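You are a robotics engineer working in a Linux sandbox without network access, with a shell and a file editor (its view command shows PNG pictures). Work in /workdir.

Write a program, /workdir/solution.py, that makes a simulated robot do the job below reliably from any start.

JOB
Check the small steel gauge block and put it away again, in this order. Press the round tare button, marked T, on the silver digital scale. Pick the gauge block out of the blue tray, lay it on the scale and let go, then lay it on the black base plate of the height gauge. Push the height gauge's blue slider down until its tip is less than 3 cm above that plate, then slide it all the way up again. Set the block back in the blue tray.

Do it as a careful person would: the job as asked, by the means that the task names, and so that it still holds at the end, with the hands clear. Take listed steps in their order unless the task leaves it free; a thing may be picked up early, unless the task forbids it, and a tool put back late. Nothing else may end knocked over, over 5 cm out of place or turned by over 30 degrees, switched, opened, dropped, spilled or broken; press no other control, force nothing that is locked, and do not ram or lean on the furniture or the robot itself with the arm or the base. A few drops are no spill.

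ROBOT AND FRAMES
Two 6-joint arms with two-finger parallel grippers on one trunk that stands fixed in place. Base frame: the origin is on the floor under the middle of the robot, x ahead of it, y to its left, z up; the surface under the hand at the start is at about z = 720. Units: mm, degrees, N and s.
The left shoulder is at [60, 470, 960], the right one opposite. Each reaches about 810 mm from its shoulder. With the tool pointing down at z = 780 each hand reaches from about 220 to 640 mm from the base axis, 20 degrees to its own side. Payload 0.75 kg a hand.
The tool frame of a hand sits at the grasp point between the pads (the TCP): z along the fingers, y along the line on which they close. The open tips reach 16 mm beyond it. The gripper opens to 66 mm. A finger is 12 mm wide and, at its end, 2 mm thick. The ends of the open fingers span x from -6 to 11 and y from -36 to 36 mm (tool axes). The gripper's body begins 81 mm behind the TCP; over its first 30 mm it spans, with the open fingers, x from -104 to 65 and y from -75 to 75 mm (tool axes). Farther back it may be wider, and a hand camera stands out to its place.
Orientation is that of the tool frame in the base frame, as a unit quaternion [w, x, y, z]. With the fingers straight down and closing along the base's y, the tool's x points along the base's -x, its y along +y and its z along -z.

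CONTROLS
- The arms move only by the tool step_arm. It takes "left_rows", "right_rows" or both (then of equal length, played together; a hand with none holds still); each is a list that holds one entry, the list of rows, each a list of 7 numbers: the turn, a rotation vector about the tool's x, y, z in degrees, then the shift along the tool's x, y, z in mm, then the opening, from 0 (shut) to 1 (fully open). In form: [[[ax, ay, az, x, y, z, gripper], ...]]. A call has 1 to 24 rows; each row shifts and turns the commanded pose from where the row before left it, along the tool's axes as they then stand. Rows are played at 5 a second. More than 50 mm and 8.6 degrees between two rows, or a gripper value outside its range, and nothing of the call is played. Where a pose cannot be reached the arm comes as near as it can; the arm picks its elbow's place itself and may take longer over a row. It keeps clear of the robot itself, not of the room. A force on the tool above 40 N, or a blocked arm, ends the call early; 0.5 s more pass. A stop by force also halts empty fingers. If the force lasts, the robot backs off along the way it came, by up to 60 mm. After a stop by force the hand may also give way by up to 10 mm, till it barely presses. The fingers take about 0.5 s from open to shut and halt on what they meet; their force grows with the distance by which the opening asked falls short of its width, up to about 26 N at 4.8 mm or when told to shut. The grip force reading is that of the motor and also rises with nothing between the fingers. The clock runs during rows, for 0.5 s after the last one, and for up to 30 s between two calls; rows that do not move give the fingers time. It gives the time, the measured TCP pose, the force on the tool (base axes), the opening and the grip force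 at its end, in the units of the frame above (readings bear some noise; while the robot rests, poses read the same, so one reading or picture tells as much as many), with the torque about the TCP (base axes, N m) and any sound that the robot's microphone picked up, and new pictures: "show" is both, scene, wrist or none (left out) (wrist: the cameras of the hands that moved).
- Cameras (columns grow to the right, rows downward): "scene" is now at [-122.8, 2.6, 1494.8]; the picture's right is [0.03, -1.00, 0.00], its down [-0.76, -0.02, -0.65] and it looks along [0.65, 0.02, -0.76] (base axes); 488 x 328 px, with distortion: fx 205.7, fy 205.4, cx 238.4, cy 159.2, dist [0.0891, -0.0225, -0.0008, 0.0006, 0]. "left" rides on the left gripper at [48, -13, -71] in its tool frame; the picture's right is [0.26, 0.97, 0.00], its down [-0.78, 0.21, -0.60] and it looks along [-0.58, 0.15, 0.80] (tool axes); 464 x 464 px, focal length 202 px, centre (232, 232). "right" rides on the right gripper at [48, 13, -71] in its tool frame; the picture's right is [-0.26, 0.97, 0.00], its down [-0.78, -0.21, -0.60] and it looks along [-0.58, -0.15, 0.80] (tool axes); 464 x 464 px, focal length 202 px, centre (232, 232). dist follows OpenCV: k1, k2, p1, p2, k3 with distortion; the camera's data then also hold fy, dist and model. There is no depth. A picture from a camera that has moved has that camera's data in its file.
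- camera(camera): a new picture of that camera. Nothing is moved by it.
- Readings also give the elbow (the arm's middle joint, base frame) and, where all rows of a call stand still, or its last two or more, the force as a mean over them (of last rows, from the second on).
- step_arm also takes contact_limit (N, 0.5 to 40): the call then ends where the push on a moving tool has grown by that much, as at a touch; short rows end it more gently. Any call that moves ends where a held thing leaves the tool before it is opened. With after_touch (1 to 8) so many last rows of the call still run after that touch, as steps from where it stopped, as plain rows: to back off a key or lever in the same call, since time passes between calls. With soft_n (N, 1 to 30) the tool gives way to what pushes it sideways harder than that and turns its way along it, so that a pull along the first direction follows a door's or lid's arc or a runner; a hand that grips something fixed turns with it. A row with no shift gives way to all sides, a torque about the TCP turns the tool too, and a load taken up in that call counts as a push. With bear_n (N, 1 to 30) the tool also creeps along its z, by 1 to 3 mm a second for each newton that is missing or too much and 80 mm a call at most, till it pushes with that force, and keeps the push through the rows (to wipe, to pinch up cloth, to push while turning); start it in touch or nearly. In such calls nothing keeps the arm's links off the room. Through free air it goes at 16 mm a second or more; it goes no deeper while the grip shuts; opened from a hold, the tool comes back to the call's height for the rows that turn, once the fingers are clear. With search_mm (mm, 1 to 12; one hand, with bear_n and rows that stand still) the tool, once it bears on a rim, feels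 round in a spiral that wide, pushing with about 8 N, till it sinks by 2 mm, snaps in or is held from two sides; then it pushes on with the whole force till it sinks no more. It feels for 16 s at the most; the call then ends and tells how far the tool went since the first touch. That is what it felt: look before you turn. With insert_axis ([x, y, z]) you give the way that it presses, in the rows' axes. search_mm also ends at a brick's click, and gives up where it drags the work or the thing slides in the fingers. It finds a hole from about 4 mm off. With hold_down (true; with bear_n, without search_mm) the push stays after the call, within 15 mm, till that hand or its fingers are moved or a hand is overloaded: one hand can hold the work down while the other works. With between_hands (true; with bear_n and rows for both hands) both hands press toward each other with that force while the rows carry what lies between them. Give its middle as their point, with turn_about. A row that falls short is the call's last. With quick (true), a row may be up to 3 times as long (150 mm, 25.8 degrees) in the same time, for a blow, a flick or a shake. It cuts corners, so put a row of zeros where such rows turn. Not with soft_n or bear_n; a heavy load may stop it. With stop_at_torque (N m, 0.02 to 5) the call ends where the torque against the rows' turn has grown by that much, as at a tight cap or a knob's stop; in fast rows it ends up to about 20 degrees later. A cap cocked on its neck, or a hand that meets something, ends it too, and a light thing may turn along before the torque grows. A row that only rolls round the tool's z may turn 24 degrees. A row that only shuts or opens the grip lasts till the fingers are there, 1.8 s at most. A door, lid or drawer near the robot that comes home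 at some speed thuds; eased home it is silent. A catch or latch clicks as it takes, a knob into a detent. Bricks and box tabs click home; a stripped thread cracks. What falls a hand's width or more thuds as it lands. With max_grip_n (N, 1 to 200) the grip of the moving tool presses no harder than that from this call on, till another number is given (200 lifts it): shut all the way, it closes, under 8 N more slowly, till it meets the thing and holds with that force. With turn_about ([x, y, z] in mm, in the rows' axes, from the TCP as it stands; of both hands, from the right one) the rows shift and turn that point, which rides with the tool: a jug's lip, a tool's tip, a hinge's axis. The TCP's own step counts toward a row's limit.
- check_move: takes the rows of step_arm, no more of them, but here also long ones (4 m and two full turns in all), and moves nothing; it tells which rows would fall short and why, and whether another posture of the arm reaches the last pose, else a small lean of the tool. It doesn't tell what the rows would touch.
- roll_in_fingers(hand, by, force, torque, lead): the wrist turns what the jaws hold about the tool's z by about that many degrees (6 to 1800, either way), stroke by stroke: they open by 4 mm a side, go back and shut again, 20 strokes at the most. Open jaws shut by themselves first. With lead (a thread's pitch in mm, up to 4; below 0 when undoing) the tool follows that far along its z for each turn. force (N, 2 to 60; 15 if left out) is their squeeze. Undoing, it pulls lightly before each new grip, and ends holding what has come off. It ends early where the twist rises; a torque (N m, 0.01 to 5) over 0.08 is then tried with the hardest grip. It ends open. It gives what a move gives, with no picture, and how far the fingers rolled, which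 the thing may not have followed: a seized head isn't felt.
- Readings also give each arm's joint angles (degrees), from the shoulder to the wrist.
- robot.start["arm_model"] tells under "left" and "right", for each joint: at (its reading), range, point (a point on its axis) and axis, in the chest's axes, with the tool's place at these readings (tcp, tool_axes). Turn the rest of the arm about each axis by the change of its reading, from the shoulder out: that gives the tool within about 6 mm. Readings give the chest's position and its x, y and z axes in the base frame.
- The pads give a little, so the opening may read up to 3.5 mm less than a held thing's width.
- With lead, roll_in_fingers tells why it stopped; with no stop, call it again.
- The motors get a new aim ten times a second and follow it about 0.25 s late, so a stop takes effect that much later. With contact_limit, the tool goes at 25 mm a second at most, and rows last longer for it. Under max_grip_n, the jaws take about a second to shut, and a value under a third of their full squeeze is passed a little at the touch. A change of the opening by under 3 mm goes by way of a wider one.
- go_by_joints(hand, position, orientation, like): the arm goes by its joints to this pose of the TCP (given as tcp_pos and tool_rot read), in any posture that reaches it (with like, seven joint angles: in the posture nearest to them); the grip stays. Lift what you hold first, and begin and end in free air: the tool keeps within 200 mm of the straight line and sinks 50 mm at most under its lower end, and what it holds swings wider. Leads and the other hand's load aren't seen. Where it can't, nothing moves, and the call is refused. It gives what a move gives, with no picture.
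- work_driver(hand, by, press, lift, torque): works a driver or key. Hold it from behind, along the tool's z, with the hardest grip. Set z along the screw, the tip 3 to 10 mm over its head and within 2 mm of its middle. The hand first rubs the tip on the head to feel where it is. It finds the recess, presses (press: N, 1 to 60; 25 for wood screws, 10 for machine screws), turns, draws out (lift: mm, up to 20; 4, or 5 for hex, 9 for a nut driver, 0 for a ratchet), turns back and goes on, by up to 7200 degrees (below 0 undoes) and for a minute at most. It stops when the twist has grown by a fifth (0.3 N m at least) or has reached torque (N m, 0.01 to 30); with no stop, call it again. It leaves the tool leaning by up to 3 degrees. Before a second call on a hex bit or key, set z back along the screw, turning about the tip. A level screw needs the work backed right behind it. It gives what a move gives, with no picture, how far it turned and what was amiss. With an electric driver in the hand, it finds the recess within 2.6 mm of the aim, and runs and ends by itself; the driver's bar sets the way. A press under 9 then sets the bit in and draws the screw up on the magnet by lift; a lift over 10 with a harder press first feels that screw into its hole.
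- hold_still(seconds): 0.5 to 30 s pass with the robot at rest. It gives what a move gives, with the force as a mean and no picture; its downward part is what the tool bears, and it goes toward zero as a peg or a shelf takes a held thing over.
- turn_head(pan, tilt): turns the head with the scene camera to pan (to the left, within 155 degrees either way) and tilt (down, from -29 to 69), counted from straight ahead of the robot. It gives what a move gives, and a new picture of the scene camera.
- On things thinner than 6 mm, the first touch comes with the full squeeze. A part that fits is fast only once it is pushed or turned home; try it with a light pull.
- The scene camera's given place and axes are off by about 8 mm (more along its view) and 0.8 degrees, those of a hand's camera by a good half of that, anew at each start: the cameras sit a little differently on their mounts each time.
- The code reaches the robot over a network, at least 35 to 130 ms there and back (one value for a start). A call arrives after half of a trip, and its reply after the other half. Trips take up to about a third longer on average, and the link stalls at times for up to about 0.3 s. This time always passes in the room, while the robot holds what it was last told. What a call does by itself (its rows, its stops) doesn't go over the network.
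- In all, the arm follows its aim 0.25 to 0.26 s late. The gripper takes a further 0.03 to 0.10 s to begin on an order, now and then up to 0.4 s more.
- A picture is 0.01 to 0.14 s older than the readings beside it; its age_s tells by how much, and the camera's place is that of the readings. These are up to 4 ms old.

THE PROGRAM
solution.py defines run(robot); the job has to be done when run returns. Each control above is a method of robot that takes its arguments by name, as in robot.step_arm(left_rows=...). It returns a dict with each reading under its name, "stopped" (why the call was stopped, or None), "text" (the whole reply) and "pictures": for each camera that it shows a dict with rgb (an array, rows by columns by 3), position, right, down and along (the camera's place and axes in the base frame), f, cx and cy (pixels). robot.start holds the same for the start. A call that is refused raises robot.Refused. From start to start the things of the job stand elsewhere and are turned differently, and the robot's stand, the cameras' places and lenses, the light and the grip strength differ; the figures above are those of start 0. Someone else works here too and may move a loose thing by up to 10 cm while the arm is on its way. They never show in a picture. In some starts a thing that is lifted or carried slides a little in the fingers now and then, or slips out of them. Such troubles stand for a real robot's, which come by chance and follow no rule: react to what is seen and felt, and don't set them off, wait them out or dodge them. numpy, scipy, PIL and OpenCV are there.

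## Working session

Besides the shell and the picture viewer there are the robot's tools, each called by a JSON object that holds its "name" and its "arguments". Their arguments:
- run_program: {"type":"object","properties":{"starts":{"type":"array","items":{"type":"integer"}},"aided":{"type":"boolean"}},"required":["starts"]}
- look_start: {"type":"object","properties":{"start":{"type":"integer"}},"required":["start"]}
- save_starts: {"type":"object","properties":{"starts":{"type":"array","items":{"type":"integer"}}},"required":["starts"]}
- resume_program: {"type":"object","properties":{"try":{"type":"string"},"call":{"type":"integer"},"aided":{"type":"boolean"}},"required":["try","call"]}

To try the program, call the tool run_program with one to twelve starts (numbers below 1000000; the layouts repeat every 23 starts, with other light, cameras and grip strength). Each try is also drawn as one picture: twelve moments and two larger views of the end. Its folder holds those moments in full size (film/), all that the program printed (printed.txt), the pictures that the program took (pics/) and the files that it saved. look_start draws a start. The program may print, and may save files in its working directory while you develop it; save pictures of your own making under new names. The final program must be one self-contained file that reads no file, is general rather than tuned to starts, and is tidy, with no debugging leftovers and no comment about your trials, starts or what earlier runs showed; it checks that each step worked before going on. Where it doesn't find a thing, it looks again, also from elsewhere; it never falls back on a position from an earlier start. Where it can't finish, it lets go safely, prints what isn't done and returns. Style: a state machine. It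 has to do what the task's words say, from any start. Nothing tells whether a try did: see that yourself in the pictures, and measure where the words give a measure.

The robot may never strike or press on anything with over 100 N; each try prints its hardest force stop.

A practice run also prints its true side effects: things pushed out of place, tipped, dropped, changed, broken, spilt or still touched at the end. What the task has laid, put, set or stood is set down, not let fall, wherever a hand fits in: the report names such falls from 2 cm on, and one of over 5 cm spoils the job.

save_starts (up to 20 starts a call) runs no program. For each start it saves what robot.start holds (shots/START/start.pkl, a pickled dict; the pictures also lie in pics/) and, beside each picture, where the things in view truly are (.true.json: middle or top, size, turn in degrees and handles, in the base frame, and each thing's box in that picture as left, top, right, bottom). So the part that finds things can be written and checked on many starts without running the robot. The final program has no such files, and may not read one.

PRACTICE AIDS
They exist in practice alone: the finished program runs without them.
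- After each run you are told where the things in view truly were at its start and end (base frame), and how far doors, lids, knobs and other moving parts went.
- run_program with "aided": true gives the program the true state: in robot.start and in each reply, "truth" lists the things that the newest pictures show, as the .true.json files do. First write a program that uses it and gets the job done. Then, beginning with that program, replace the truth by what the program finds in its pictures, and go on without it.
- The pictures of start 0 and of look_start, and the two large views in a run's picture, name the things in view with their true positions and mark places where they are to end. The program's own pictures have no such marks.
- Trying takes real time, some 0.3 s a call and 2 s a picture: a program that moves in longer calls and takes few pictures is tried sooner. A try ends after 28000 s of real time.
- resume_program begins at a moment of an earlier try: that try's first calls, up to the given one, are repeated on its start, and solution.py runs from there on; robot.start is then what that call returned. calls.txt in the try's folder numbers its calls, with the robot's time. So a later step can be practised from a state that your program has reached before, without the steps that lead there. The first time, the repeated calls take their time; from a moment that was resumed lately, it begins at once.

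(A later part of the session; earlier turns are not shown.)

```bash
cd /workdir; cat src/e_camera.py src/f_arm.py src/g_hand.py src/h_bench.py
```

```text
# ---------------------------------------------------------------- the hand cameras

def finger_outline(width, eye):
    """The outline of both fingers as a hand camera sees it, in the tool frame."""
    parts = []
    for side in (1, -1):
        corners = np.array([(-16.1, 4.2, -30), (-0.5, 0, 16), (10, 0, 16), (15.5, 15.7, -15)])
        corners = (corners + (width / 2 + 0.15) * EY) * (1, side, 1)
        for start, end, count in zip(corners, corners[1:], (16, 5, 12)):
            at = start + np.outer((np.arange(count) + 0.5) / count, end - start)
            parts.append(edge_points(at, (end - start) / norm(end - start), at - corners.mean(0),
                                     eye - at, eye - at, DARK, True))
    return Model(parts, [])


class Mount:
    """Where a camera sits on its hand, in the tool frame."""

    FINGER_HULLS = ([(-1, -1, 17), (11, -1, 17), (11, 3, 17), (-26, 4, -55), (-26, 30, -55), (19, 22, -28),
                     (19, 3, -28)],
                    [(19, 3, -24), (19, 28, -24), (26, 3, -42), (26, 32, -42), (-26, 4, -55), (-26, 32, -55),
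                     (-26, 4, -80), (-26, 32, -80), (22, 4, -78), (22, 32, -78)])

    def __init__(self, picture, pose):
        self.rot = nearest_rotation(pose.rot.T @ axes_of(picture))
        self.eye = pose.to_local(picture["position"])
        self.given = self.rot, self.eye, self.eye
        self.score = 0.0

    def measure(self, picture, width):
        """Take the camera's turn and place from the open fingers, if this picture shows them best."""
        view = View(picture, *self.given)
        guess = Thing(finger_outline(width, view.eye), 0, 0, 0, 0)
        shifts = grid(span(12, 1.5), span(12, 1.5), [0])
        tries = view.search(guess, shifts, [0], grid([0], [0], span(12, 3)), 3, 8)
        fits = [view.fit([g], [(6, 6, 0.4, 0)], level, (0.4, 0.4, 6), (5, 3, 2, 1.5, 1.5)) for g, level in tries]
        (fingers,), level = max(fits, key=lambda fit: fit[0][0].score, default=([guess], None))
        if fingers.score > max(self.score, 0.4):
            rot, eye = view.camera(level)
            self.rot, self.eye, self.score = yawed(-fingers.yaw) @ rot, fingers.to_local(eye), fingers.score

    def blind(self, picture, width, laden):
        """The pixels that the fingers and their load cover."""
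        hulls = [(np.array(hull) + width / 2 * EY) * (1, side, 1) for hull in self.FINGER_HULLS for side in (1, -1)]
        if laden:
            hulls.append(PAD + grid((-22, 22), (-width / 2 - 2, width / 2 + 2), (-14, 14)))
        mask = np.zeros(np.shape(picture["rgb"])[:2], np.uint8)
        for hull in hulls:
            local = (hull - self.eye) @ self.rot
            pixels = picture["f"] * local[:, :2] / np.maximum(local[:, 2:], 2) + (picture["cx"], picture["cy"])
            cv2.fillConvexPoly(mask, cv2.convexHull(pixels.astype(np.int32)), 1)
        return cv2.dilate(mask, np.ones((5, 5))) > 0


# ---------------------------------------------------------------- reach and clearance

UPPER_ARM, FOREARM, HAND_LENGTH, FULL_OPENING = 305.8, 300.0, 199.8, 66.0
TOOL_ON_WRIST = np.array([[0, 0, 1], [0, 1, 0], [-1, 0, 0]], float)
PAD = np.array([4.7, 0, 12.0])
FINGERTIP = np.array([4.7, 0, 16.0])
TIP_CORNERS = np.array([(-0.5, 0, 16), (10.2, 0, 16)])
PLATFORM = Thing(Model([np.zeros(0, EDGE)], [((-125, 0, 420), (300, 620, 415), 0)]), 0, 0, 0, 0)
CLUTTER_TOP = BENCH + 32


def pointing(heading, tilt, roll=0):
    """Tool axes with the fingers down, then swung out by tilt toward the heading."""
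    return yawed(heading) @ turn(-tilt * EY) @ np.diag([-1.0, 1, -1]) @ yawed(roll)


@functools.lru_cache(maxsize=None)
def hand_points(opening):
    """Points all over the outside of a hand, in the tool frame."""
    sections = np.array([[(-0.5, 0, 16), (-0.5, 2, 16), (10, 0, 16), (10, 2, 16)],
                         [(-19, 4, -38), (-19, 22, -38), (22, 3, -38), (22, 27, -38)],
                         [(-26, 4, -80), (-26, 32, -80), (26, 4, -80), (26, 32, -80)]])
    finger = np.vstack([*np.linspace(sections[0], sections[1], 7), *np.linspace(sections[1], sections[2], 4)[1:]])
    finger = finger + opening / 2 * EY
    return np.vstack([finger, finger * (1, -1, 1), grid((38, 52, 65), (-25, 0, 25), (-58, -75, -95)),
                      grid(span(34, 17), span(75, 15), [-81]), grid((-34, 34), span(75, 25), [-111]),
                      grid((-104, -87, -70, -52), span(34, 17), [-100]), grid([-104], (-30, 0, 30), (-130, -160)),
                      grid((-45, 45), (-45, 45), (-140, -170, -200, -230))])


def clearances(points, things, floor):
    return np.min([points[:, 2] - floor] + [thing.distance(points) for thing in [PLATFORM, *things]], axis=0)


class Arm:
    """Joints here are heading, slopes of upper arm and forearm, and the wrist's twist, bend and roll."""

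    def __init__(self, side):
        self.shoulder = np.array([60.0, 470.0 if side == "left" else -470.0, 960.0])

    def joints(self, pose):
        way = pose.backed(HAND_LENGTH).place - self.shoulder
        reach = norm(way)
        heading, slope = math.degrees(math.atan2(way[1], way[0])), math.degrees(math.asin(way[2] / reach))
        above, below = (math.degrees(math.acos(np.clip((a * a + reach * reach - b * b) / (2 * a * reach), -1, 1)))
                        for a, b in ((UPPER_ARM, FOREARM), (FOREARM, UPPER_ARM)))
        hand = turn((slope - below) * EY) @ yawed(-heading) @ pose.rot @ TOOL_ON_WRIST.T
        wrist = (math.atan2(hand[1, 0], -hand[2, 0]), math.acos(np.clip(hand[0, 0], -1, 1)),
                 math.atan2(hand[0, 1], hand[0, 2]))
        return np.array([heading, slope + above, slope - below, *np.degrees(wrist)])

    def elbow_and_wrist(self, joints):
        elbow = self.shoulder + UPPER_ARM * yawed(joints[0]) @ turn(-joints[1] * EY) @ EX
        return elbow, elbow + FOREARM * yawed(joints[0]) @ turn(-joints[2] * EY) @ EX

    def pose(self, joints):
        heading, _, slope, twist, bend, roll = joints
        rot = yawed(heading) @ turn(-slope * EY) @ turn(twist * EX) @ turn(bend * EY) @ turn(roll * EX)
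        return Pose(self.elbow_and_wrist(joints)[1] + HAND_LENGTH * rot[:, 0], rot @ TOOL_ON_WRIST)

    @staticmethod
    def spare(joints):
        """Degrees left to the nearest joint limit or straight joint."""
        heading, upper, fore, twist, bend, roll = joints
        return min(130 - abs(heading), upper - 9.5, (upper - fore - 20) / 2, 155 - upper + fore,
                   170 - abs(twist), bend - 12, 123 - bend, 170 - abs(roll))

    def swing(self, start, end, step):
        """Poses from one to another with all joints turning evenly."""
        first, last = self.joints(start), self.joints(end)
        count = max(len(start.line_to(end, 0.8 * step)), math.ceil(np.abs(last - first).max() / 6))
        return [self.pose(joints) for joints in np.linspace(first, last, count + 1)[1:]]

    def within_reach(self, pose):
        """The pose drawn in level toward the shoulder as far as needed."""
        way = pose.backed(HAND_LENGTH).place - self.shoulder
        excess = norm(way[:2]) - math.sqrt(max(565 ** 2 - way[2] ** 2, 0))
        return pose.shifted(-max(excess, 0) * way * (1, 1, 0) / norm(way[:2]))


# ---------------------------------------------------------------- a hand

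class Trouble(Exception):
    """A step did not go as it should."""


class Hand:
    """One arm and gripper; its poses are the readings set right by the level of its last look."""

    def __init__(self, robot, side):
        self.robot, self.side = robot, side
        self.arm = Arm(side)
        self.level = np.zeros(3)
        self.opening = FULL_OPENING
        self.laden = False
        self.note(robot.start)
        self.mount = Mount(robot.start["pictures"][side], self.read)

    def note(self, reply):
        self.reply = reply
        w, x, y, z = reply[f"{self.side}_tool_rot"]
        self.read = Pose(reply[f"{self.side}_tcp_pos"], Rotation.from_quat([x, y, z, w]).as_matrix())
        self.width = reply[f"{self.side}_grip_width"]
        self.finger_force = reply[f"{self.side}_finger_force"]
        self.upward_force = reply[f"{self.side}_contact_force"][2]
        self.clicked = "click" in str(reply.get("heard"))

    @property
    def pose(self):
        return Pose(self.read.place + self.level[2] * EZ, turn(self.level * (1, 1, 0)) @ self.read.rot)

    def as_read(self, pose):
        return Pose(pose.place - self.level[2] * EZ, turn(self.level * (-1, -1, 0)) @ pose.rot)

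    def joints(self, pose):
        return self.arm.joints(self.as_read(pose))

    def follow(self, path, rest=1, **options):
        """Play a path of poses, then some rows at rest; returns why it was cut short, or None."""
        poses = [self.read] + [self.as_read(pose) for pose in path]
        steps = [[*turn_vector(a.rot.T @ b.rot), *a.to_local(b.place)] for a, b in zip(poses, poses[1:])]
        rows = [[*map(float, step), self.opening / FULL_OPENING] for step in steps + [[0] * 6] * rest]
        for first in range(0, len(rows), 24):
            self.note(self.robot.step_arm(**{f"{self.side}_rows": [rows[first:first + 24]]}, **options))
            if self.reply["stopped"]:
                break
        return self.reply["stopped"]

    def move(self, path, rest=1):
        stopped = self.follow(path, rest)
        if self.laden and self.width < 5:
            raise Trouble("the block slipped out of the fingers")
        if stopped:
            raise Trouble(f"the {self.side} arm was stopped: {stopped}")

    def settle(self, pose, across, upright=6.0, step=25):
        """Go straight to a pose, and correct until the readings are that near to it."""
        for _ in range(6):
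            miss, twist = pose.place - self.pose.place, turn_vector(pose.rot @ self.pose.rot.T)
            if norm(miss[:2]) < across and abs(miss[2]) < upright and norm(twist) < 2.5:
                return
            self.move(self.pose.line_to(pose, step))
        if norm(pose.place - self.pose.place) > across + upright + 6:
            raise Trouble(f"the {self.side} hand did not get to its place")

    def sink(self, goal, beyond, push, click=False):
        """Sink in short steps on the upright line through the goal, and at most that far beyond it.

        Ends at a touch: when the force has grown by push, the tool stays behind its command, or it clicks.
        Returns how far the tool then trails its command, or None if it met nothing.
        """
        trail, free = 0.0, 6.0
        while (left := self.pose.place[2] - goal.place[2]) > -beyond:
            aim = goal.raised(left - np.clip(left / 2, 2.5, 6))
            self.move([aim])
            short = self.pose.place[2] - aim.place[2]
            trail = max(short + (trail if short > 1 else 0), 0) if self.upward_force > 2 else 0
            if self.upward_force > free + push or trail > push + (1 if left < 4 else 12) or (click and self.clicked):
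                return trail
            if short < 1 and left > 6:
                free = max(free, self.upward_force)
        return None

    def ease(self, trail):
        """Take the press off what the tool bears on."""
        self.move([self.pose.raised(trail + 3)])

    def set_opening(self, opening):
        self.opening = opening
        self.follow([], rest=4)

    def picture(self):
        self.follow([], show="wrist")
        return self.reply["pictures"][self.side]

    def measure_mount(self):
        self.mount.measure(self.picture(), self.width)

    def view(self):
        picture = self.picture()
        view = View(picture, self.read.rot @ self.mount.rot, self.read.to_world(self.mount.eye), self.read.place,
                    self.mount.blind(picture, self.width, self.laden))
        view.level = self.level
        return view

    def outline(self, pose, opening):
        """Points on the hand and along the underside of the forearm."""
        elbow, wrist = self.arm.elbow_and_wrist(self.arm.joints(pose))
        return np.vstack([pose.to_world(hand_points(round(opening))), np.linspace(elbow, wrist, 8) - 45 * EZ])

    def strain(self, poses, things, opening):
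        """How ill these working poses suit the arm: 0 is at ease, infinite is out of the question."""
        spare = min(self.arm.spare(self.joints(pose)) for pose in poses)
        if spare < 1:
            return math.inf
        room = math.inf
        for pose in poses:
            points = self.outline(pose, opening)
            far = np.linalg.norm(pose.to_local(points) * (1, 0, 1) - FINGERTIP, axis=1)
            room = min(room, (clearances(points, things, BENCH) * 80 / np.clip(far, 1, 80))[far > 25].min())
        if room < 4:
            return math.inf
        return (max(10 - spare, 0) / 5) ** 2 + (max(25 - room, 0) / 10) ** 2

    def route(self, goal, things):
        """The most direct way to a pose that keeps clear of the things."""
        start, step = self.pose, 25 if self.laden else 42
        tall = max(things, key=lambda thing: thing.model.edges["at"][:, 2].max(), default=PLATFORM)

        def room(pose):
            return clearances(self.outline(pose, max(self.opening, self.width)), things, CLUTTER_TOP).min()

        def via(pose, back, height):
            away = (pose.place - tall.place) * (1, 1, 0)
            return self.arm.within_reach(pose.raised(height - pose.place[2]).shifted(back * away / max(norm(away), 1)))

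        def margin(path):
            joints = np.array([self.joints(pose) for pose in [start] + path])
            if np.abs(np.diff(joints, axis=0)).max() > 25:
                return -math.inf
            if min(map(self.arm.spare, joints)) < min(self.arm.spare(joints[0]), 0):
                return -math.inf
            return min(room(pose) - min(25, *(r - 2 + 0.25 * norm(pose.place - end.place) for end, r in ends))
                       for pose in path)

        def paths(first):
            yield line(first, goal)
            top = max(first.place[2], goal.place[2])
            for lift, back in sorted(itertools.product((0, 30, 80, 160, 290), (0, 60, 130)), key=sum):
                a, b = via(first, back, top + lift), via(goal, back, top + lift)
                for legs, middle in ((line, line), (line, swing), (swing, swing)):
                    yield legs(first, a) + middle(a, b) + legs(b, goal)

        line, swing = (functools.partial(way, step=step) for way in (Pose.line_to, self.arm.swing))
        ends = [(start, room(start)), (goal, room(goal))]
        way_out = line(start, start.backed(90))
        best, best_margin = None, -12
        for path in itertools.chain(paths(start), (way_out + path for path in paths(way_out[-1]))):
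            found = margin(path)
            if found >= 0:
                return path
            if found > best_margin:
                best, best_margin = path, found
        if best is None:
            raise Trouble(f"there is no clear way for the {self.side} hand")
        return best

    def travel(self, goal, things):
        path = self.route(goal, things)
        self.move([pose for a, b in zip([self.pose] + path, path) for pose in a.line_to(b, 48, 8.4)])
        self.settle(goal, 10, 12)


# ---------------------------------------------------------------- what is known of the bench

FINE = (9, 6, 4, 3, 2, 1.5)
SURE = 0.42
# Proofs of a block: worth a second look, enough where it is expected, enough anywhere.
FAINT, LIKELY, PLAIN = 0.14, 0.23, 0.36


def plane(reach, step):
    return grid(span(reach, step), span(reach, step), [0])


def best_fit(view, tries, spread, level_spread, reaches, others=()):
    """The best (thing, level) that these tries lead to, or (None, None); a steep level is less likely."""
    fits = [view.fit([guess], [spread], level, level_spread, reaches, others) for guess, level in tries]
    return max(((things[0], level) for things, level in fits), default=(None, None),
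               key=lambda fit: fit[0].evidence - (norm(fit[1][:2]) / 60) ** 2)


def head_view(picture):
    """The view of the head camera, blind where the robot's own platform is."""
    eye = np.array(picture["position"], float)
    view = View(picture, axes_of(picture), eye, eye)
    platform = cv2.convexHull(view.pixels(grid((-100, 182), (-620, 620), [835])).astype(np.int32))
    view.clear &= cv2.fillConvexPoly(np.zeros(view.clear.shape, np.uint8), platform, 1) == 0
    return view


def changed_places(before, after, centre):
    """The three places about a centre where two views of the head camera differ most."""
    old, new = (view.channels[0] - np.median(view.channels[0]) for view in (before, after))
    change = np.maximum(np.maximum(new - cv2.dilate(old, None), cv2.erode(old, None) - new), 0)
    places = plane(400, 5) + (centre[0], centre[1], BENCH + 15)
    weights = after.sample(cv2.GaussianBlur(change, (0, 0), 1.5) * after.clear, after.pixels(places))
    weights *= ramp(np.linalg.norm(places - centre, axis=1), 500, 120)
    for _ in range(3):
        place = places[weights.argmax()]
        weights[np.linalg.norm(places - place, axis=1) < 70] = 0
        yield place


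class Bench:
    """The things as last seen, and the block with the name of what it lies on."""

    def __init__(self):
        self.things = {}
        self.block = self.support = None
        self.mistakes = collections.defaultdict(list)

    def all(self, but=None):
        return [thing for name, thing in self.things.items() if name != but]

    def trust(self, name, thing):
        """Lowered for each time that the named thing was taken to be there, and was not."""
        return 0.85 ** sum(norm(place - thing.place) < 25 for place in self.mistakes[name])

    def nearest(self, place):
        return min(self.things, key=lambda name: self.things[name].distance(place))

    @property
    def landmark(self):
        """The name of the thing that the block's place is reckoned from."""
        return self.support or self.nearest(self.block.place)

    def update(self, name, thing):
        if self.block and name == self.landmark:
            old = self.things[name]
            x, y, z = thing.to_world(old.to_local(self.block.place))
            self.block = Thing(self.block.model, x, y, self.block.yaw + thing.yaw - old.yaw, z)
        self.things[name] = thing

    def overview(self, view, name):
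        """The best match for a thing on the whole bench, facing the robot and clear of the others; or None."""
        shifts = grid(np.arange(170, 850, 14), span(750, 14), [0])
        guess = Thing(MODELS[name], 0, 0, 0, travel=self.things[name].travel if name in self.things else 0)
        for other in self.all(but=name):
            shifts = shifts[other.distance(guess.place + shifts) > 40]
        tries, found = view.search(guess, shifts, span(90, 7.5), [view.level], 2, 20, by_surface=True), []
        tries += [t for rough, level in tries for t in view.search(rough, plane(21, 3.5), span(6, 3), [level], 1, 1)]
        for guess, level in tries:
            (thing,), level = view.fit([guess], [(20, 20, 10, 5)], level, (0.5, 0.5, 8), (4, 3, 2, 1.5, 1))
            thing.score = view.proof(thing, level) * self.trust(name, thing)
            found.append(thing)
        return max(found, key=lambda thing: thing.score, default=None)

    def survey(self, view, name):
        """Find a thing near where it was, and the view's level with it; tells whether it was found."""
        guess, others = self.things[name], self.all(but=name)
        like_before, any_level = view.level + plane(3, 3), grid(span(6, 3), span(6, 3), (0, 8))
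        tries = [(guess, view.level)]
        for reach, angle, levels in ((42, 6, like_before), (42, 6, any_level), (140, 30, like_before)):
            tries += view.search(guess, plane(reach, 6), span(angle, 5), levels, 4, 5)
            best, level = best_fit(view, tries, (30, 30, 8, 4), (4, 4, 12), FINE, others)
            if best.score > SURE + 0.06:
                break
            tries = [(best, level)]
        if best.score < SURE or best.seen < (0.15 if norm(best.place - guess.place) < 60 else 0.35):
            return False
        found = {name: best}
        for other in [key for key in self.things if key != name]:
            tries = view.search(self.things[other], plane(54, 6), span(4, 4), [level], 4, 3)
            thing, _ = best_fit(view, tries, (20, 20, 5, 0), (3, 3, 6), FINE, list(found.values()))
            if thing and thing.score > SURE and thing.seen > 0.25:
                found[other] = thing
        things, view.level = view.fit(list(found.values()), [(15, 15, 3, 0)] * len(found), level, (4, 4, 12), FINE[1:])
        if things[0].score < best.score - 0.1:
            found, things, view.level = {name: best}, [best], level
        for key, thing in zip(found, things):
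            self.update(key, thing)
        return True

    def track(self, view, thing, reach):
        """The thing found again within reach of where it was, and the view's level with it; or None."""
        tries = view.search(thing, plane(reach, 2), span(8, 4), [view.level], 2, 4) + [(thing, view.level)]
        others = [other for other in self.all() if other is not thing]
        found, level = best_fit(view, tries, (8, 8, 5, 0), (0.7, 0.7, 4), FINE[2:], others)
        if found.score < 0.34 or found.evidence < 0.04 or norm(found.place - thing.place) > reach + 2:
            return None
        view.level = level
        return found

    def measure_slider(self, view):
        """How far the slider is down, from the view of the gauge; None if it doesn't show."""
        gauge = self.things["gauge"]
        guesses = [gauge.moved(dtravel=travel - gauge.travel) for travel in np.arange(-3, STROKE + 4, 3)]
        guesses.sort(key=lambda guess: -view.rate(guess, plane(8, 2), view.level, 3).max())
        tilts = view.level + grid(span(4, 2), span(4, 2), [0])
        tries = [(guess, view.level) for guess in guesses[:3]]
        tries += [t for guess in guesses[:2] for t in view.search(guess, plane(12, 3), span(3, 3), tilts, 3, 2)]
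        found, level = best_fit(view, tries, (10, 10, 4, 6), (3, 3, 6), FINE[1:])
        if found.score < SURE:
            return None
        view.level = level
        self.update("gauge", found)
        return found.travel

    def sightings(self, view, guess, shifts):
        """Blocks like the guess that the view may show at these shifts, scored by their proof."""
        turns = np.arange(0, guess.model.symmetry, 10)
        for guess, level in view.search(guess, shifts, turns, [view.level], 2, 8, True) if len(shifts) else ():
            (block,), level = view.fit([guess], [(5, 5, 8, 0)], level, (0, 0, 2), FINE[2:], self.all())
            block.score = view.block_proof(block, level, self.all()) * self.trust("block", block)
            yield block

    def leaning_sightings(self, view, centre, shifts):
        """Blocks that may lean on a thing, each as the flat one that the fingers can take it for."""
        places = centre * (1, 1, 0) + BENCH * EZ + shifts
        shifts = shifts[self.lies_on(None, places) & (self.room(places + PAN_TOP * EZ) < 20)]
        for twist, model in LEANING.items():
            for block in self.sightings(view, Thing(model, centre[0], centre[1], 0), shifts):
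                if self.room(block.to_world(model.half * (1, 0, 1))) < 1:
                    yield block.score, Thing(BLOCK, *block.to_world(-4 * EX)[:2], block.yaw + twist), None

    def spot_block(self, view, centre, reach, least):
        """Take the clearest block about a place, lying on anything in any way, if its proof is at least that."""
        rest, shifts, found = view.apart_from(self.all()), plane(reach, 3), [(0, None, None)]
        for support, model in itertools.product([*self.things, None], BLOCK_LIES):
            guess = Thing(model, centre[0], centre[1], 0, BENCH + (TOPS[support][0][2] if support else 0))
            found += [(block.score * (1 if model is BLOCK else 0.85), block, support)
                      for block in self.sightings(rest, guess, shifts[self.lies_on(support, guess.place + shifts)])]
        if all(score < PLAIN for score, _, _ in found):
            found += self.leaning_sightings(rest, centre, shifts)
        score, block, support = max(found, key=lambda option: option[0])
        if score >= least:
            self.block, self.support = block, support
            block.score = score
        return score >= least

    def find_block(self, view):
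        """Look for the block where it was, which needs little proof, and else all about; tells whether it shows."""
        rest, centre = view.apart_from(self.all()), self.block.place
        block = self.track(rest, self.block, 14)
        if not (block and block.evidence > 0.07 and rest.likeness(block)[0] > 0.4
                and self.lies_on(self.support, block.place)):
            return self.spot_block(view, centre, 130, (LIKELY + PLAIN) / 2)
        proof = rest.block_proof(block, rest.level, self.all())
        if proof > PLAIN or not self.spot_block(view, centre, 130, max(PLAIN, proof + 0.15)):
            self.block, view.level = block, rest.level
        return True

    def forget_block(self):
        self.mistakes["block"].append(self.block.place)
        self.block = None

    def room(self, points):
        return np.min([thing.distance(points) for thing in self.all()], axis=0)

    def lies_on(self, support, places, areas=TOPS):
        if support is None:
            return self.room(places + 2 * EZ) > 4
        centre, half = areas[support]
        return (np.abs(self.things[support].to_local(places) - centre)[..., :2] < half).all(-1)
```

```bash
cd /workdir; cat src/i_plan.py
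```

```text
# ---------------------------------------------------------------- choosing poses

TILTS = (8, 14, 20, 25, 30, 36, 42)
TIP_GAP = 3.5
SLIDE = 70.0
FORK_OPENING = 30.0
LOOK = 130.0
# How the block is held: its model, the tool's tilt, quarter turns, opening and height over the planned one.
Grip = collections.namedtuple("Grip", "model tilt quarter opening height")
# How the fingers straddle the slider's tab: their heading from the gauge's, their tilt and their roll.
Fork = collections.namedtuple("Fork", "bearing tilt roll")


def grip_pose(place, heading, tilt):
    """The pads over a place on a level surface, with the fingertips just clear of it."""
    rot = pointing(heading, tilt)
    pose = Pose(place - rot @ PAD, rot)
    return pose.raised(place[2] + TIP_GAP - pose.to_world(TIP_CORNERS)[:, 2].min())


def touch_pose(point, heading, tilt):
    """The foremost corner of the shut fingers on a point."""
    rot = pointing(heading, tilt)
    return Pose(point - rot @ (TIP_CORNERS[1] - 1.5 * EX), rot)


def button_pose(scale, heading, tilt):
    return touch_pose(scale.to_world(BUTTON), heading, tilt)


def drag_pose(block, heading, tilt, share):
    """A fingertip on the block's top, that share of the way from its middle to its near edge."""
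    half, back = block.model.half, yawed(heading - block.yaw) @ -EX
    edge = back / np.abs(back / half).max()
    return touch_pose(block.to_world(half * (0, 0, 2) + share * edge), heading, tilt)


def fork_pose(gauge, travel, bearing, tilt, roll):
    """The fingers above and below the slider's tab, when it is that far down."""
    rot = pointing(gauge.yaw + bearing, tilt, roll)
    tab = gauge.to_world(TAB - 2 * EY - travel * EZ)
    return Pose(tab - rot @ (FINGERTIP - 7 * EZ), rot)


def fork_play(tilt):
    """How far the forked fingers move from the middle before one of them meets the tab."""
    pitch = math.radians(abs(90 - tilt))
    return (FORK_OPENING / 2 - 10 * math.sin(pitch)) / math.cos(pitch) - TAB_HALF[2]


def lifting_tilt(hand, gauge, travel, bearing, roll, slope):
    """The fork's tilt at that travel for a given slope of the upper arm.

    Far out the shoulder can hold the slider's weight but not raise it, so the wrist does the lifting.
    """
    tilts = np.arange(110, 45, -8)
    slopes = [hand.joints(fork_pose(gauge, travel, bearing, tilt, roll))[1] for tilt in tilts]
    return float(np.interp(slope, np.maximum.accumulate(slopes), tilts))


def wrist_cost(hand, pose):
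    twist, _, roll = hand.joints(pose)[3:]
    return (twist / 120) ** 2 + (roll / 120) ** 2


def cheapest(options, what):
    """The option, a tuple that begins with its cost, that costs least."""
    best = min(options, key=lambda option: option[0], default=(math.inf,))
    if best[0] == math.inf:
        raise Trouble(f"no hand can get at {what}")
    return best


def vantage_cost(hand, bench, pose):
    """What it takes to look from a pose; a thing last seen from afar may stand nearer than it seemed."""
    room = bench.room(hand.outline(pose, FULL_OPENING)).min()
    return math.inf if room < 30 else hand.strain([pose], bench.all(), FULL_OPENING) + 6 * ramp(room, 48, 30)


def vantages(hand, bench, pose, distance):
    """Costs and poses, about that far off a working pose, from which the hand's camera sees it."""
    for back, up in ((1, 0), (0.7, 0.4), (0.4, 0.7), (0, 0.9), (0.6, 0), (0, 0.6)):
        vantage = pose.backed(back * distance).raised(up * distance)
        yield vantage_cost(hand, bench, vantage) + 3 * (1 - back), vantage


def work_cost(hand, bench, way, opening):
    """The strain of a way that begins at a working pose; infinite too if the hand cannot look there first."""
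    cost = hand.strain(way, bench.all(), opening)
    in_sight = cost < math.inf and any(option[0] < math.inf for option in vantages(hand, bench, way[0], LOOK))
    return cost if in_sight else math.inf


def plan_press(hands, bench):
    """Hand, heading and tilt for the tare button."""
    def options():
        for hand, tilt, heading in itertools.product(hands, TILTS, span(120, 15)):
            pose = button_pose(bench.things["scale"], heading, tilt)
            cost = hand.strain([pose.raised(-8), pose.raised(45)], bench.all(but="scale"), 0)
            yield cost + (tilt / 25) ** 2 + wrist_cost(hand, pose), hand, heading, tilt

    return cheapest(options(), "the tare button")[1:]


def tip_room(bench, pose, opening):
    """How near the fingers pass to a wall on their way down to a pose."""
    points = hand_points(round(opening))
    points = pose.to_world(points[points[:, 2] > -30])
    floor = points[:, 2].min()
    points = np.vstack([points + height * EZ for height in range(0, 40, 6)])
    return clearances(points[points[:, 2] > floor + 7], bench.all(), 0).min()


def grip_cost(hand, bench, pose, opening):
    """What it takes to bring the open fingers down to a pose, with no wall at or between them, nor the button."""
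    room = tip_room(bench, pose, opening)
    between = pose.to_world(PAD + np.outer(span(opening / 2, 2), EY))
    if room < 6 or clearances(between, bench.all(), 0).min() < 2:
        return math.inf
    tips = pose.to_world(grid((-1, 10), (-opening / 2 - 1, opening / 2 + 1), [16]))
    button = np.linalg.norm(tips - bench.things["scale"].to_world(BUTTON), axis=1).min()
    if button < 14:
        return math.inf
    return work_cost(hand, bench, [pose, pose.raised(45)], opening) + 4 * ramp(room, 10, 6) + 4 * ramp(button, 24, 14)


def hidden_share(hand, bench, block, pose):
    """How much of the block the things hide from the hand's camera at a pose."""
    points = block.to_world(grid((-1, 0, 1), (-1, 0, 1), [2]) * block.model.half)
    return np.any([thing.hides(points, pose.to_world(hand.mount.eye)) for thing in bench.all()], axis=0).mean()


def grasp_options(hand, bench, block, tilt):
    """Ways to grip the block: cost, quarter turns from its long axis, opening."""
    for quarter in range(4):
        pose = grip_pose(block.place, block.yaw + 90 * quarter, tilt)
        if hand.arm.spare(hand.joints(pose)) > 1 and hidden_share(hand, bench, block, pose.raised(16)) < 0.2:
            for play in (24, 14):
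                opening = 2 * block.model.half[1 - quarter % 2] + play
                cost = grip_cost(hand, bench, pose, opening) + wrist_cost(hand, pose)
                yield cost + 0.6 * (quarter % 2) + (24 - play) / 8, quarter, opening


def lay_options(hand, bench, name, tilt, quarter, opening):
    """Ways to lay the block on a thing: cost, place on the thing, heading."""
    thing, (centre, half) = bench.things[name], BEDS[name]
    free_x, free_y = np.subtract(half, 26)
    toward = thing.place - hand.arm.shoulder
    headings = math.degrees(math.atan2(toward[1], toward[0])) + span(60, 20)
    if name == "tray":
        headings = thing.yaw + 90 * quarter + np.array([0, 180, 20, -20, 160, 200, 90, 270])
    for shift, heading in itertools.product(grid(span(free_x, free_x / 2), span(free_y, free_y / 2), [0]), headings):
        pose = grip_pose(thing.to_world(centre + shift), heading, tilt)
        askew = abs(wrap(heading - 90 * quarter - thing.yaw, 180)) / 20 if name == "tray" else 0
        under_tip = 3 * ramp(norm((centre + shift - TIP)[:2]), 34, 20) if name == "gauge" else 0
        cost = (norm(shift) / 50) ** 2 + askew + under_tip + wrist_cost(hand, pose)
        yield cost, pose, centre + shift, heading


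def plan_lay(hand, bench, name, tilt, quarter, opening):
    """The best way to lay the block on a thing: cost, place on the thing, heading."""
    best = (math.inf, None, None)
    for cost, pose, spot, heading in sorted(lay_options(hand, bench, name, tilt, quarter, opening), key=lambda o: o[0]):
        if cost < best[0]:
            cost += grip_cost(hand, bench, pose, opening)
            if cost < best[0]:
                best = cost, spot, heading
    return best


class Carries:
    """The ways to carry the block to the named thing; the first of the hands is preferred."""

    def __init__(self, hands, bench, name):
        self.hands, self.bench = hands, bench
        self.lay_cost = functools.cache(lambda hand, *grip: plan_lay(hand, bench, name, *grip)[0])

    def best(self, block):
        """Cost, hand, tilt, quarter turns and opening with which the block can be both picked and laid."""
        options = [(math.inf, None, None, None, None)]
        for (rank, hand), tilt in itertools.product(enumerate(self.hands), TILTS):
            cost, *grip = min(grasp_options(hand, self.bench, block, tilt), default=(math.inf,))
            if cost < math.inf:
                cost += self.lay_cost(hand, tilt, *grip) + (tilt / 35) ** 2 + 6 * rank
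                options.append((cost, hand, tilt, *grip))
        return min(options, key=lambda option: option[0])


def free_shifts(bench, distance):
    """The shifts of that length which the block can make on what it lies on."""
    block = bench.block
    ring = block.to_world(grid(span(1, 0.5), span(1, 1), [0]) * block.model.half + 8 * EZ)
    for angle in bench.things[bench.landmark].yaw + np.arange(0, 360, 22.5):
        shift = distance * yawed(angle) @ EX
        room = [clearances(ring + share * shift, bench.all(), 0).min() for share in np.linspace(0, 1, 9)]
        if min(room) > min(room[0], 2) - 2 and bench.lies_on(bench.support, block.place + shift, BEDS):
            yield shift


def plan_pull(hands, bench, rounds):
    """Hand, touch and shift for a fingertip on the block, from the first list of (cost, shift) that allows one."""
    block = bench.block

    def way_cost(hand, way):
        cost = work_cost(hand, bench, way, 0)
        return cost if cost == math.inf else cost + 12 * ramp(min(tip_room(bench, p, 0) for p in way), 8, -1) ** 2

    def touches():
        styles = [(tilt, 0) for tilt in (3, *TILTS)] + [(TILTS[-1], 0.55)]
        for (rank, hand), (tilt, share), heading in itertools.product(enumerate(hands), styles, span(140, 20)):
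            pose = drag_pose(block, heading, tilt, share)
            way = [pose, pose.raised(12), pose.raised(12).backed(45)]
            cost = way_cost(hand, way) + wrist_cost(hand, pose) + (tilt / 30) ** 2 + 3 * share + 3 * rank
            yield cost + 8 * hidden_share(hand, bench, block, way[-1]), hand, (heading, tilt, share)

    def options(shift_cost, shift):
        for cost, hand, touch in best_touches if shift_cost < math.inf else ():
            way = [drag_pose(block, *touch).shifted(shift * i / 3) for i in (3, 2, 1)]
            yield cost + shift_cost + way_cost(hand, way), hand, touch, shift

    best_touches = sorted(touches(), key=lambda touch: touch[0])[:12]
    for shifts in rounds:
        if found := [option for shift in shifts for option in options(*shift) if option[0] < math.inf]:
            break
    return cheapest(found, "the block")[1:]


def plan_drag(hands, bench, name):
    """The pull that drags the block to where it can be picked up and carried to the named thing."""
    carries = Carries(hands, bench, name)
    return plan_pull(hands, bench, ([(carries.best(bench.block.moved(*shift[:2]))[0], shift)
                                     for shift in free_shifts(bench, distance)] for distance in (32, 55, 85, 125)))


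def plan_tip(hands, bench):
    """The pull that tips a standing block onto a broad face, toward the middle of what it stands on."""
    block, middle = bench.block, bench.things[bench.support].to_world(BEDS[bench.support][0])
    shifts = [side * (block.model.half[2] + 10) * yawed(block.yaw) @ EY for side in (1, -1)]
    return plan_pull(hands, bench, [[(norm(block.place + shift - middle) / 5, shift) for shift in shifts]])


def bed_cost(hand, bench, name):
    """What it takes a hand to lay the block on a thing, with the grip that suits it best."""
    return min(plan_lay(hand, bench, name, tilt, 0, 44)[0] + (tilt / 35) ** 2 for tilt in TILTS[::2])


def rank_hands(hands, bench):
    """The hands, with the one first that best reaches all three places of the block."""
    return sorted(hands, key=lambda hand: sum(min(bed_cost(hand, bench, name), 50) for name in BEDS))


def plan_fork(hands, bench):
    """Hand, and bearing, tilt and roll, for pushing the slider down and lifting it again."""
    gauge = bench.things["gauge"]

    def strain(hand, travel, *style):
        pose = fork_pose(gauge, travel, *style)
        things = bench.all(but="gauge") + [gauge.moved(dtravel=travel - gauge.travel)]
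        return hand.strain([pose, pose.backed(70)], things, 50)

    def options():
        for hand, bearing, tilt, roll in itertools.product(hands, range(0, 101, 10), (55, 62, 70, 78), (90, -90)):
            cost = sum(strain(hand, travel, bearing, tilt, roll) for travel in (SLIDE + 12, -12))
            if cost < math.inf:
                lowest = fork_pose(gauge, SLIDE - 5, bearing, tilt, roll)
                last_tilt = lifting_tilt(hand, gauge, -15, bearing, roll, hand.joints(lowest)[1])
                cost += strain(hand, -15, bearing, last_tilt, roll) + wrist_cost(hand, lowest) / 2
                yield cost + ((tilt - 72) / 15) ** 2 + ((bearing - 50) / 60) ** 2, hand, Fork(bearing, tilt, roll)

    return cheapest(options(), "the slider")[1:]


def plan_glance(hands, bench, place, tried):
    """Hand and pose from which to look for the block about a place, other than from the tried directions."""
    options = [(math.inf, None, None)]
    for (rank, hand), tilt, heading in itertools.product(enumerate(hands), TILTS[::2], span(90, 30)):
        pose = grip_pose(place, heading, tilt)
        cost = vantage_cost(hand, bench, pose.backed(LOOK)) + wrist_cost(hand, pose)
        cost += sum(6 * ramp(norm(pose.backed(200).place - old.backed(200).place), 120, 0) for old in tried)
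        cost += 8 * hidden_share(hand, bench, Thing(BLOCK, place[0], place[1], 0, place[2]), pose.backed(LOOK))
        options.append((cost + (tilt / 25) ** 2 + 3 * rank, hand, pose))
    return min(options, key=lambda option: option[0])[1:]
```

```bash
cd /workdir; cat src/j_job.py
```

```text
# ---------------------------------------------------------------- the job

class State(enum.Enum):
    FIND = "find the tray, the scale and the height gauge"
    TARE = "press the tare button"
    PICK = "pick up the block"
    DRAG = "drag the block to where it can be picked up"
    LAY = "lay the block down"
    CHECK = "check where the block lies"
    TIP = "tip the standing block flat"
    SLIDE_DOWN = "push the slider down"
    SLIDE_UP = "slide the slider up"
    CLEAR = "take the hands away"
    DONE = "done"


# The steps of the job, each with the state that begins it and the thing that the block goes to.
STEPS = [("find the things", State.FIND, None),
         ("press the tare button", State.TARE, None),
         ("lay the block on the scale", State.PICK, "scale"),
         ("lay the block on the base plate", State.PICK, "gauge"),
         ("push the slider down", State.SLIDE_DOWN, None),
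         ("slide the slider up", State.SLIDE_UP, None),
         ("set the block back in the tray", State.PICK, "tray"),
         ("take the hands away", State.CLEAR, None)]
TRIES_A_STEP = 10
HEAD_POSES = [(0, 52), (30, 50), (-30, 50), (0, 40), (55, 55), (-55, 55)]


class Job:
    def __init__(self, robot):
        self.robot = robot
        self.hands = [Hand(robot, side) for side in ("left", "right")]
        self.hand = None
        self.bench = Bench()
        self.step = 0
        self.tries = collections.Counter()
        self.grip = None
        self.fork = None
        self.first_sight = None
        self.lost_at = None
        self.glances = []

    def run(self):
        actions = {State.FIND: self.find, State.TARE: self.tare, State.PICK: self.pick, State.DRAG: self.drag,
                   State.LAY: self.lay, State.CHECK: self.check, State.TIP: self.tip,
                   State.SLIDE_DOWN: self.slide_down, State.SLIDE_UP: self.slide_up, State.CLEAR: self.clear}
        state = State.FIND
        while state is not State.DONE:
            self.tries[self.step, state] += 1
            if self.tries[self.step, state] > TRIES_A_STEP:
                self.give_up()
                return
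            try:
                state = actions[state]()
            except (Trouble, self.robot.Refused) as trouble:
                print(f"Could not {state.value}: {trouble}.")
                state = self.recover()
        print("The job is done.")

    def next_step(self):
        self.step += 1
        return STEPS[self.step][1] if self.step < len(STEPS) else State.DONE

    @property
    def target(self):
        return STEPS[self.step][2]

    # ------------------------------------------------------------ moving and looking

    def park(self, hand):
        hand.travel(Pose((330, hand.arm.shoulder[1], 1120), pointing(0, 0)), self.bench.all())

    def use(self, hand):
        """Make this the working hand, with the other one out of the way."""
        if self.hand not in (None, hand):
            self.park(self.hand)
        self.hand = hand

    def turn_head(self, pan, tilt):
        return head_view(self.robot.turn_head(pan=pan, tilt=tilt)["pictures"]["scene"])

    def look_over(self, names):
        """Find things with the head camera, turning the head until each has been seen well."""
        best = dict.fromkeys(names, 0.0)
        for pan, tilt in HEAD_POSES:
            view = self.turn_head(pan, tilt)
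            self.first_sight = self.first_sight or view
            for name in [name for name in names if best[name] < SURE]:
                thing = self.bench.overview(view, name)
                if thing and thing.score > max(best[name], 0.3):
                    self.bench.update(name, thing)
                    best[name] = thing.score
            if min(best.values()) >= SURE:
                return
        if missing := [name for name in names if not best[name]]:
            raise Trouble(f"the {' and the '.join(missing)} did not show")

    def find_anew(self, name):
        """Doubt where a thing was taken to be, and search the whole bench for it."""
        self.bench.mistakes[name].append(self.bench.things[name].place)
        if self.hand:
            self.park(self.hand)
        self.look_over([name])

    def look_at(self, name, pose):
        """Take the working hand to where it sees a working pose, and find the thing if the pose is at it."""
        for distance in (LOOK, LOOK + 70):
            _, vantage = cheapest(vantages(self.hand, self.bench, pose, distance), "a place to look from")
            self.hand.travel(vantage, self.bench.all())
            if not self.hand.laden and self.hand.opening < FULL_OPENING:
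                self.hand.set_opening(FULL_OPENING)
            view = self.hand.view()
            if self.bench.survey(view, name) or self.bench.things[name].distance(pose.place) > 35:
                self.hand.level = view.level
                return view
        self.find_anew(name)
        raise Trouble(f"the {name} was not where it had been")

    def track(self, name):
        """Find a thing again from close by; tells whether it shows there."""
        view = self.hand.view()
        found = self.bench.track(view, self.bench.things[name], 16)
        if found is None or found.score < SURE:
            return False
        self.bench.update(name, found)
        self.hand.level = view.level
        return True

    def aim_at(self, name, plan):
        """Look from near the pose that plan gives, until that pose holds still; returns the last plan."""
        for _ in range(3):
            try:
                hand, pose, choice = plan()
            except Trouble:
                self.find_anew(name)
                raise
            self.use(hand)
            before = self.bench.things[name]
            self.look_at(name, pose)
            after = self.bench.things[name]
            if norm(after.place - before.place) < 40 and abs(wrap(after.yaw - before.yaw)) < 12:
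                break
        return choice

    # ------------------------------------------------------------ the states

    def find(self):
        for hand in self.hands:
            hand.mount.measure(self.robot.start["pictures"][hand.side], self.robot.start[f"{hand.side}_grip_width"])
            self.park(hand)
            hand.measure_mount()
        self.look_over(MODELS)
        self.hands = rank_hands(self.hands, self.bench)
        return self.next_step()

    def tare(self):
        def plan():
            hand, *style = plan_press(self.hands, self.bench)
            return hand, button_pose(self.bench.things["scale"], *style), style

        def button():
            return button_pose(self.bench.things["scale"], *style)

        style = self.aim_at("scale", plan)
        hand = self.hand
        hand.opening = 0
        for height in (45, 16):
            hand.settle(button().raised(height), 2.5)
            if not self.track("scale"):
                raise Trouble("the scale was not where it had been")
        hand.settle(button().raised(10), 1.5)
        hand.sink(button(), 8, 8, click=True)
        pressed = hand.clicked
        if pressed:
            hand.move([hand.pose.raised(-3.5)])
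        hand.settle(hand.pose.raised(60), 10, 15)
        if not pressed:
            raise Trouble("the button did not click")
        return self.next_step()

    def leads(self):
        """Place, reach and least proof of each look for the block: where it was, what has changed, the things."""
        tops = [self.bench.things[name].to_world(TOPS[name][0]) for name in TOPS]
        last = tops[0] if self.lost_at is None else self.lost_at
        yield last, 180, LIKELY
        self.park(self.hand)
        for place in changed_places(self.first_sight, self.turn_head(*HEAD_POSES[0]), last):
            yield place, 80, FAINT
        for place in [last] + sorted(tops, key=lambda top: norm(top - last)):
            yield place, 180, FAINT

    def glance(self, place):
        """A view of a place from a new side, or None if no hand gets near it."""
        hand, pose = plan_glance(self.hands, self.bench, place, self.glances)
        if hand is None:
            return None
        self.glances.append(pose)
        self.use(hand)
        return self.look_at(self.bench.nearest(place), pose)

    def seek_block(self):
        """Follow the leads until the block shows plainly, or in two looks."""
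        bench = self.bench
        for place, reach, least in self.leads():
            view = self.glance(place)
            if view and bench.spot_block(view, place, reach, least):
                if bench.block.score > PLAIN:
                    return
                view = self.glance(bench.block.place)
                if view and bench.spot_block(view, bench.block.place, 30, LIKELY):
                    return
                bench.forget_block()
        raise Trouble("the block did not show")

    def lose_block(self, why):
        self.lost_at = self.bench.block.place
        self.bench.forget_block()
        return Trouble(why)

    def see_block(self, view, distance):
        """Find the block in the working hand's view; tells whether it lies within that distance of before."""
        before = self.bench.block
        if not self.bench.find_block(view):
            raise self.lose_block("the block was not where it had been")
        self.hand.level, after = view.level, self.bench.block
        return (after.model is before.model and norm(after.place - before.place) < distance
                and abs(wrap(after.yaw - before.yaw, 180)) < 15)

    def close_in(self, pose, heights):
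        """Come down over a pose that goes with the block, and look at the block from each of these heights."""
        for height in heights:
            self.hand.settle(pose().raised(height), 2.5)
            if not self.see_block(self.hand.view(), 16):
                raise Trouble("the block has moved")

    def pick(self):
        bench = self.bench

        def grasp():
            return grip_pose(bench.block.place, heading + wrap(bench.block.yaw - heading, 90), tilt)

        if bench.block is None:
            self.seek_block()
        _, hand, tilt, quarter, opening = Carries(self.hands, bench, self.target).best(bench.block)
        if hand is None:
            return State.DRAG
        heading = bench.block.yaw + 90 * quarter
        self.use(hand)
        if not self.see_block(self.look_at(bench.landmark, grasp()), 20):
            return State.PICK
        hand.opening = opening
        self.close_in(grasp, (48, 16))
        trail = hand.sink(grasp(), -1, 4)
        if trail is not None:
            if hand.pose.place[2] > grasp().place[2] + 4:
                raise Trouble("something holds the fingers up")
            hand.ease(trail)
        hand.set_opening(0)
        thickness = 2 * bench.block.model.half[1 - quarter % 2]
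        if not -4.5 < hand.width - thickness < 0.7:
            hand.set_opening(opening)
            raise self.lose_block("the fingers did not get a proper hold")
        self.grip = Grip(bench.block.model, tilt, quarter, opening, hand.pose.place[2] - grasp().place[2])
        hand.laden, bench.block, self.glances = True, None, []
        hand.settle(hand.pose.raised(max(BENCH + 85 - hand.pose.place[2], 35)), 10, 10, step=15)
        return State.LAY

    def pull(self, hand, style, shift):
        """Put a fingertip on the block, if that is still where it was, and draw it along."""
        bench = self.bench

        def touch():
            return drag_pose(bench.block, *style)

        self.use(hand)
        if not self.see_block(self.look_at(bench.landmark, touch()), 20):
            return
        self.close_in(lambda: touch().backed(45), [12])
        hand.set_opening(0)
        for distance in (20, 0):
            hand.settle(touch().backed(distance).raised(12), 2, 4)
        touched = hand.sink(touch(), 7, 5) is not None and hand.pose.place[2] < touch().place[2] + PAN_TOP
        if touched:
            start, height = hand.pose, hand.pose.place[2] - touch().place[2]
            # Met high, the block leans on something, and is only drawn down off it.
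            way = shift * (1 + 5 / norm(shift)) if height < 6 else shift * 22 / norm(shift) - height * EZ
            hand.move(start.line_to(start.shifted(way), 4))
            bench.block = bench.block.moved(*(hand.pose.place - start.place)[:2])
        hand.settle(hand.pose.raised(12), 8)
        hand.settle(hand.pose.backed(45), 8, 12)
        if not touched:
            raise Trouble("the fingertip did not come down on the block")
        self.see_block(self.look_at(bench.landmark, touch()), 20)

    def drag(self):
        if all(bed_cost(hand, self.bench, self.target) == math.inf for hand in self.hands):
            self.find_anew(self.target)
            raise Trouble(f"no hand can get at the {self.target}")
        try:
            way = plan_drag(self.hands, self.bench, self.target)
        except Trouble as trouble:
            raise self.lose_block(trouble) from None
        self.pull(*way)
        return State.PICK

    def tip(self):
        self.pull(*plan_tip(self.hands, self.bench))
        return State.CHECK

    def lay(self):
        bench, hand, grip, name = self.bench, self.hand, self.grip, self.target

        def plan():
            _, spot, heading = cheapest([plan_lay(hand, bench, name, grip.tilt, grip.quarter, grip.opening)], name)
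            return hand, grip_pose(bench.things[name].to_world(spot), heading, grip.tilt), (spot, heading)

        def goal():
            return grip_pose(bench.things[name].to_world(spot), heading, grip.tilt).raised(grip.height)

        spot, heading = self.aim_at(name, plan)
        hand.settle(goal().raised(52), 4)
        if not self.track(name):
            before = goal()
            self.look_at(name, before)
            if norm(goal().place - before.place) > 15:
                raise Trouble(f"the {name} has moved")
            hand.settle(goal().raised(52), 4)
        hand.settle(goal().raised(14), 3)
        trail = hand.sink(goal(), 14, 4)
        if trail is None:
            raise Trouble("the block met nothing to lie on")
        hand.ease(trail)
        self.let_go()
        x, y, z = bench.things[name].to_world(spot)
        bench.block, bench.support = Thing(grip.model, x, y, heading - 90 * grip.quarter, z), name
        hand.settle(hand.pose.raised(50), 8, 12)
        return State.CHECK

    def let_go(self):
        self.hand.laden = False
        self.hand.set_opening(self.grip.opening)

    def check(self):
        bench = self.bench
        self.see_block(self.look_at(bench.landmark, self.hand.pose.raised(-45)), 20)
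        if not bench.lies_on(self.target, bench.block.place, BEDS):
            raise Trouble("the block lies beside its place")
        if bench.block.model is not BLOCK and self.tries[self.step, State.TIP] < 3:
            return State.TIP
        return self.next_step()

    def fork_at(self, travel):
        return fork_pose(self.bench.things["gauge"], travel, *self.fork)

    def read_slider(self):
        view = self.hand.view()
        travel = self.bench.measure_slider(view)
        if travel is None:
            raise Trouble("the slider did not show")
        self.hand.level = view.level
        return travel

    def fork_slider(self):
        """Put the fingers above and below the slider's tab; returns how far it is down."""
        def plan():
            hand, self.fork = plan_fork(self.hands, self.bench)
            return hand, self.fork_at(self.bench.things["gauge"].travel), None

        self.aim_at("gauge", plan)
        travel = self.read_slider()
        self.hand.opening = 50
        for distance in (60, 36):
            self.hand.settle(self.fork_at(travel).backed(distance), 2.5, 4)
            travel = self.read_slider()
        self.hand.settle(self.fork_at(travel).backed(12), 2.5, 5, step=8)
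        self.hand.settle(self.fork_at(travel), 2.5, 5, step=8)
        return travel

    def stroke(self, path):
        """Move the forked fingers, and reckon how far that takes the slider."""
        gauge, play = self.bench.things["gauge"], fork_play(self.fork.tilt)
        try:
            self.hand.move(path)
        finally:
            middle = self.fork_at(0).place[2] - self.hand.pose.place[2]
            gauge.travel = float(np.clip(np.clip(gauge.travel, middle - play, middle + play), 0, STROKE))

    def leave_slider(self):
        self.hand.set_opening(FULL_OPENING)
        middle, self.fork = self.fork_at(self.bench.things["gauge"].travel), None
        for distance in (7, 15, 24, 36, 60):
            self.hand.move(self.hand.pose.line_to(middle.backed(distance), 8))

    def slide_down(self):
        start = self.fork_slider()
        self.hand.set_opening(FORK_OPENING)
        end = SLIDE + fork_play(self.fork.tilt)
        for travel in [*stages(start, end, 20), end]:
            self.stroke(self.hand.pose.line_to(self.fork_at(travel), 7))
        self.hand.set_opening(FULL_OPENING)
        height = TIP[2] - self.read_slider() - PLATE_TOP
        if height > 26:
            raise Trouble(f"the tip is still {height:.0f} mm above the plate")
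        return self.next_step()

    def slide_up(self):
        start = self.bench.things["gauge"].travel if self.fork else self.fork_slider()
        hand, gauge = self.hand, self.bench.things["gauge"]
        start -= fork_play(self.fork.tilt) - 3
        hand.set_opening(FORK_OPENING)
        for _ in range(3):
            if hand.pose.place[2] < self.fork_at(start).place[2] - 9:
                self.stroke(hand.pose.line_to(self.fork_at(start), 8))
        top = -fork_play(90) - 3
        for travel in [*stages(start, top + 8, 18), top + 3, top, top]:
            tilt = lifting_tilt(hand, gauge, travel, self.fork.bearing, self.fork.roll, hand.joints(hand.pose)[1])
            self.fork = self.fork._replace(tilt=tilt)
            self.stroke(hand.pose.line_to(self.fork_at(travel), 6))
            if gauge.travel < 3 and hand.finger_force > 4.5:
                break
        for _ in range(3):
            if hand.finger_force > 3.5:
                hand.move([hand.pose.raised(-6)])
        self.leave_slider()
        travel = self.read_slider()
        if travel > 2:
            raise Trouble(f"the slider is still {travel:.0f} mm down")
        return self.next_step()

    def clear(self):
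        self.park(self.hand)
        return self.next_step()

    # ------------------------------------------------------------ troubles

    def recover(self):
        """Back the working hand away from what it was at; returns the state to go on in."""
        hand = self.hand
        if hand is not None:
            if hand.laden and hand.width < 5:
                hand.laden, self.lost_at = False, hand.pose.to_world(PAD) * (1, 1, 0) + BENCH * EZ
            with contextlib.suppress(Trouble, self.robot.Refused):
                if self.fork:
                    self.leave_slider()
                elif hand.pose.place[2] < BENCH + 100:
                    hand.settle(hand.pose.raised(BENCH + 100 - hand.pose.place[2]), 10, 12)
            self.fork = None
        return State.LAY if hand is not None and hand.laden else STEPS[self.step][1]

    def give_up(self):
        """Set down what is held, take the hands away and say what is left undone."""
        self.recover()
        with contextlib.suppress(Trouble, self.robot.Refused):
            if self.hand is not None and self.hand.laden:
                self.hand.sink(self.hand.pose.raised(BENCH + 15 - self.hand.pose.place[2]), 10, 4)
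                self.let_go()
                self.recover()
        with contextlib.suppress(Trouble, self.robot.Refused):
            if self.hand is not None:
                self.park(self.hand)
        print("Not done: " + "; ".join(step[0] for step in STEPS[self.step:]) + ".")


def run(robot):
    Job(robot).run()
```

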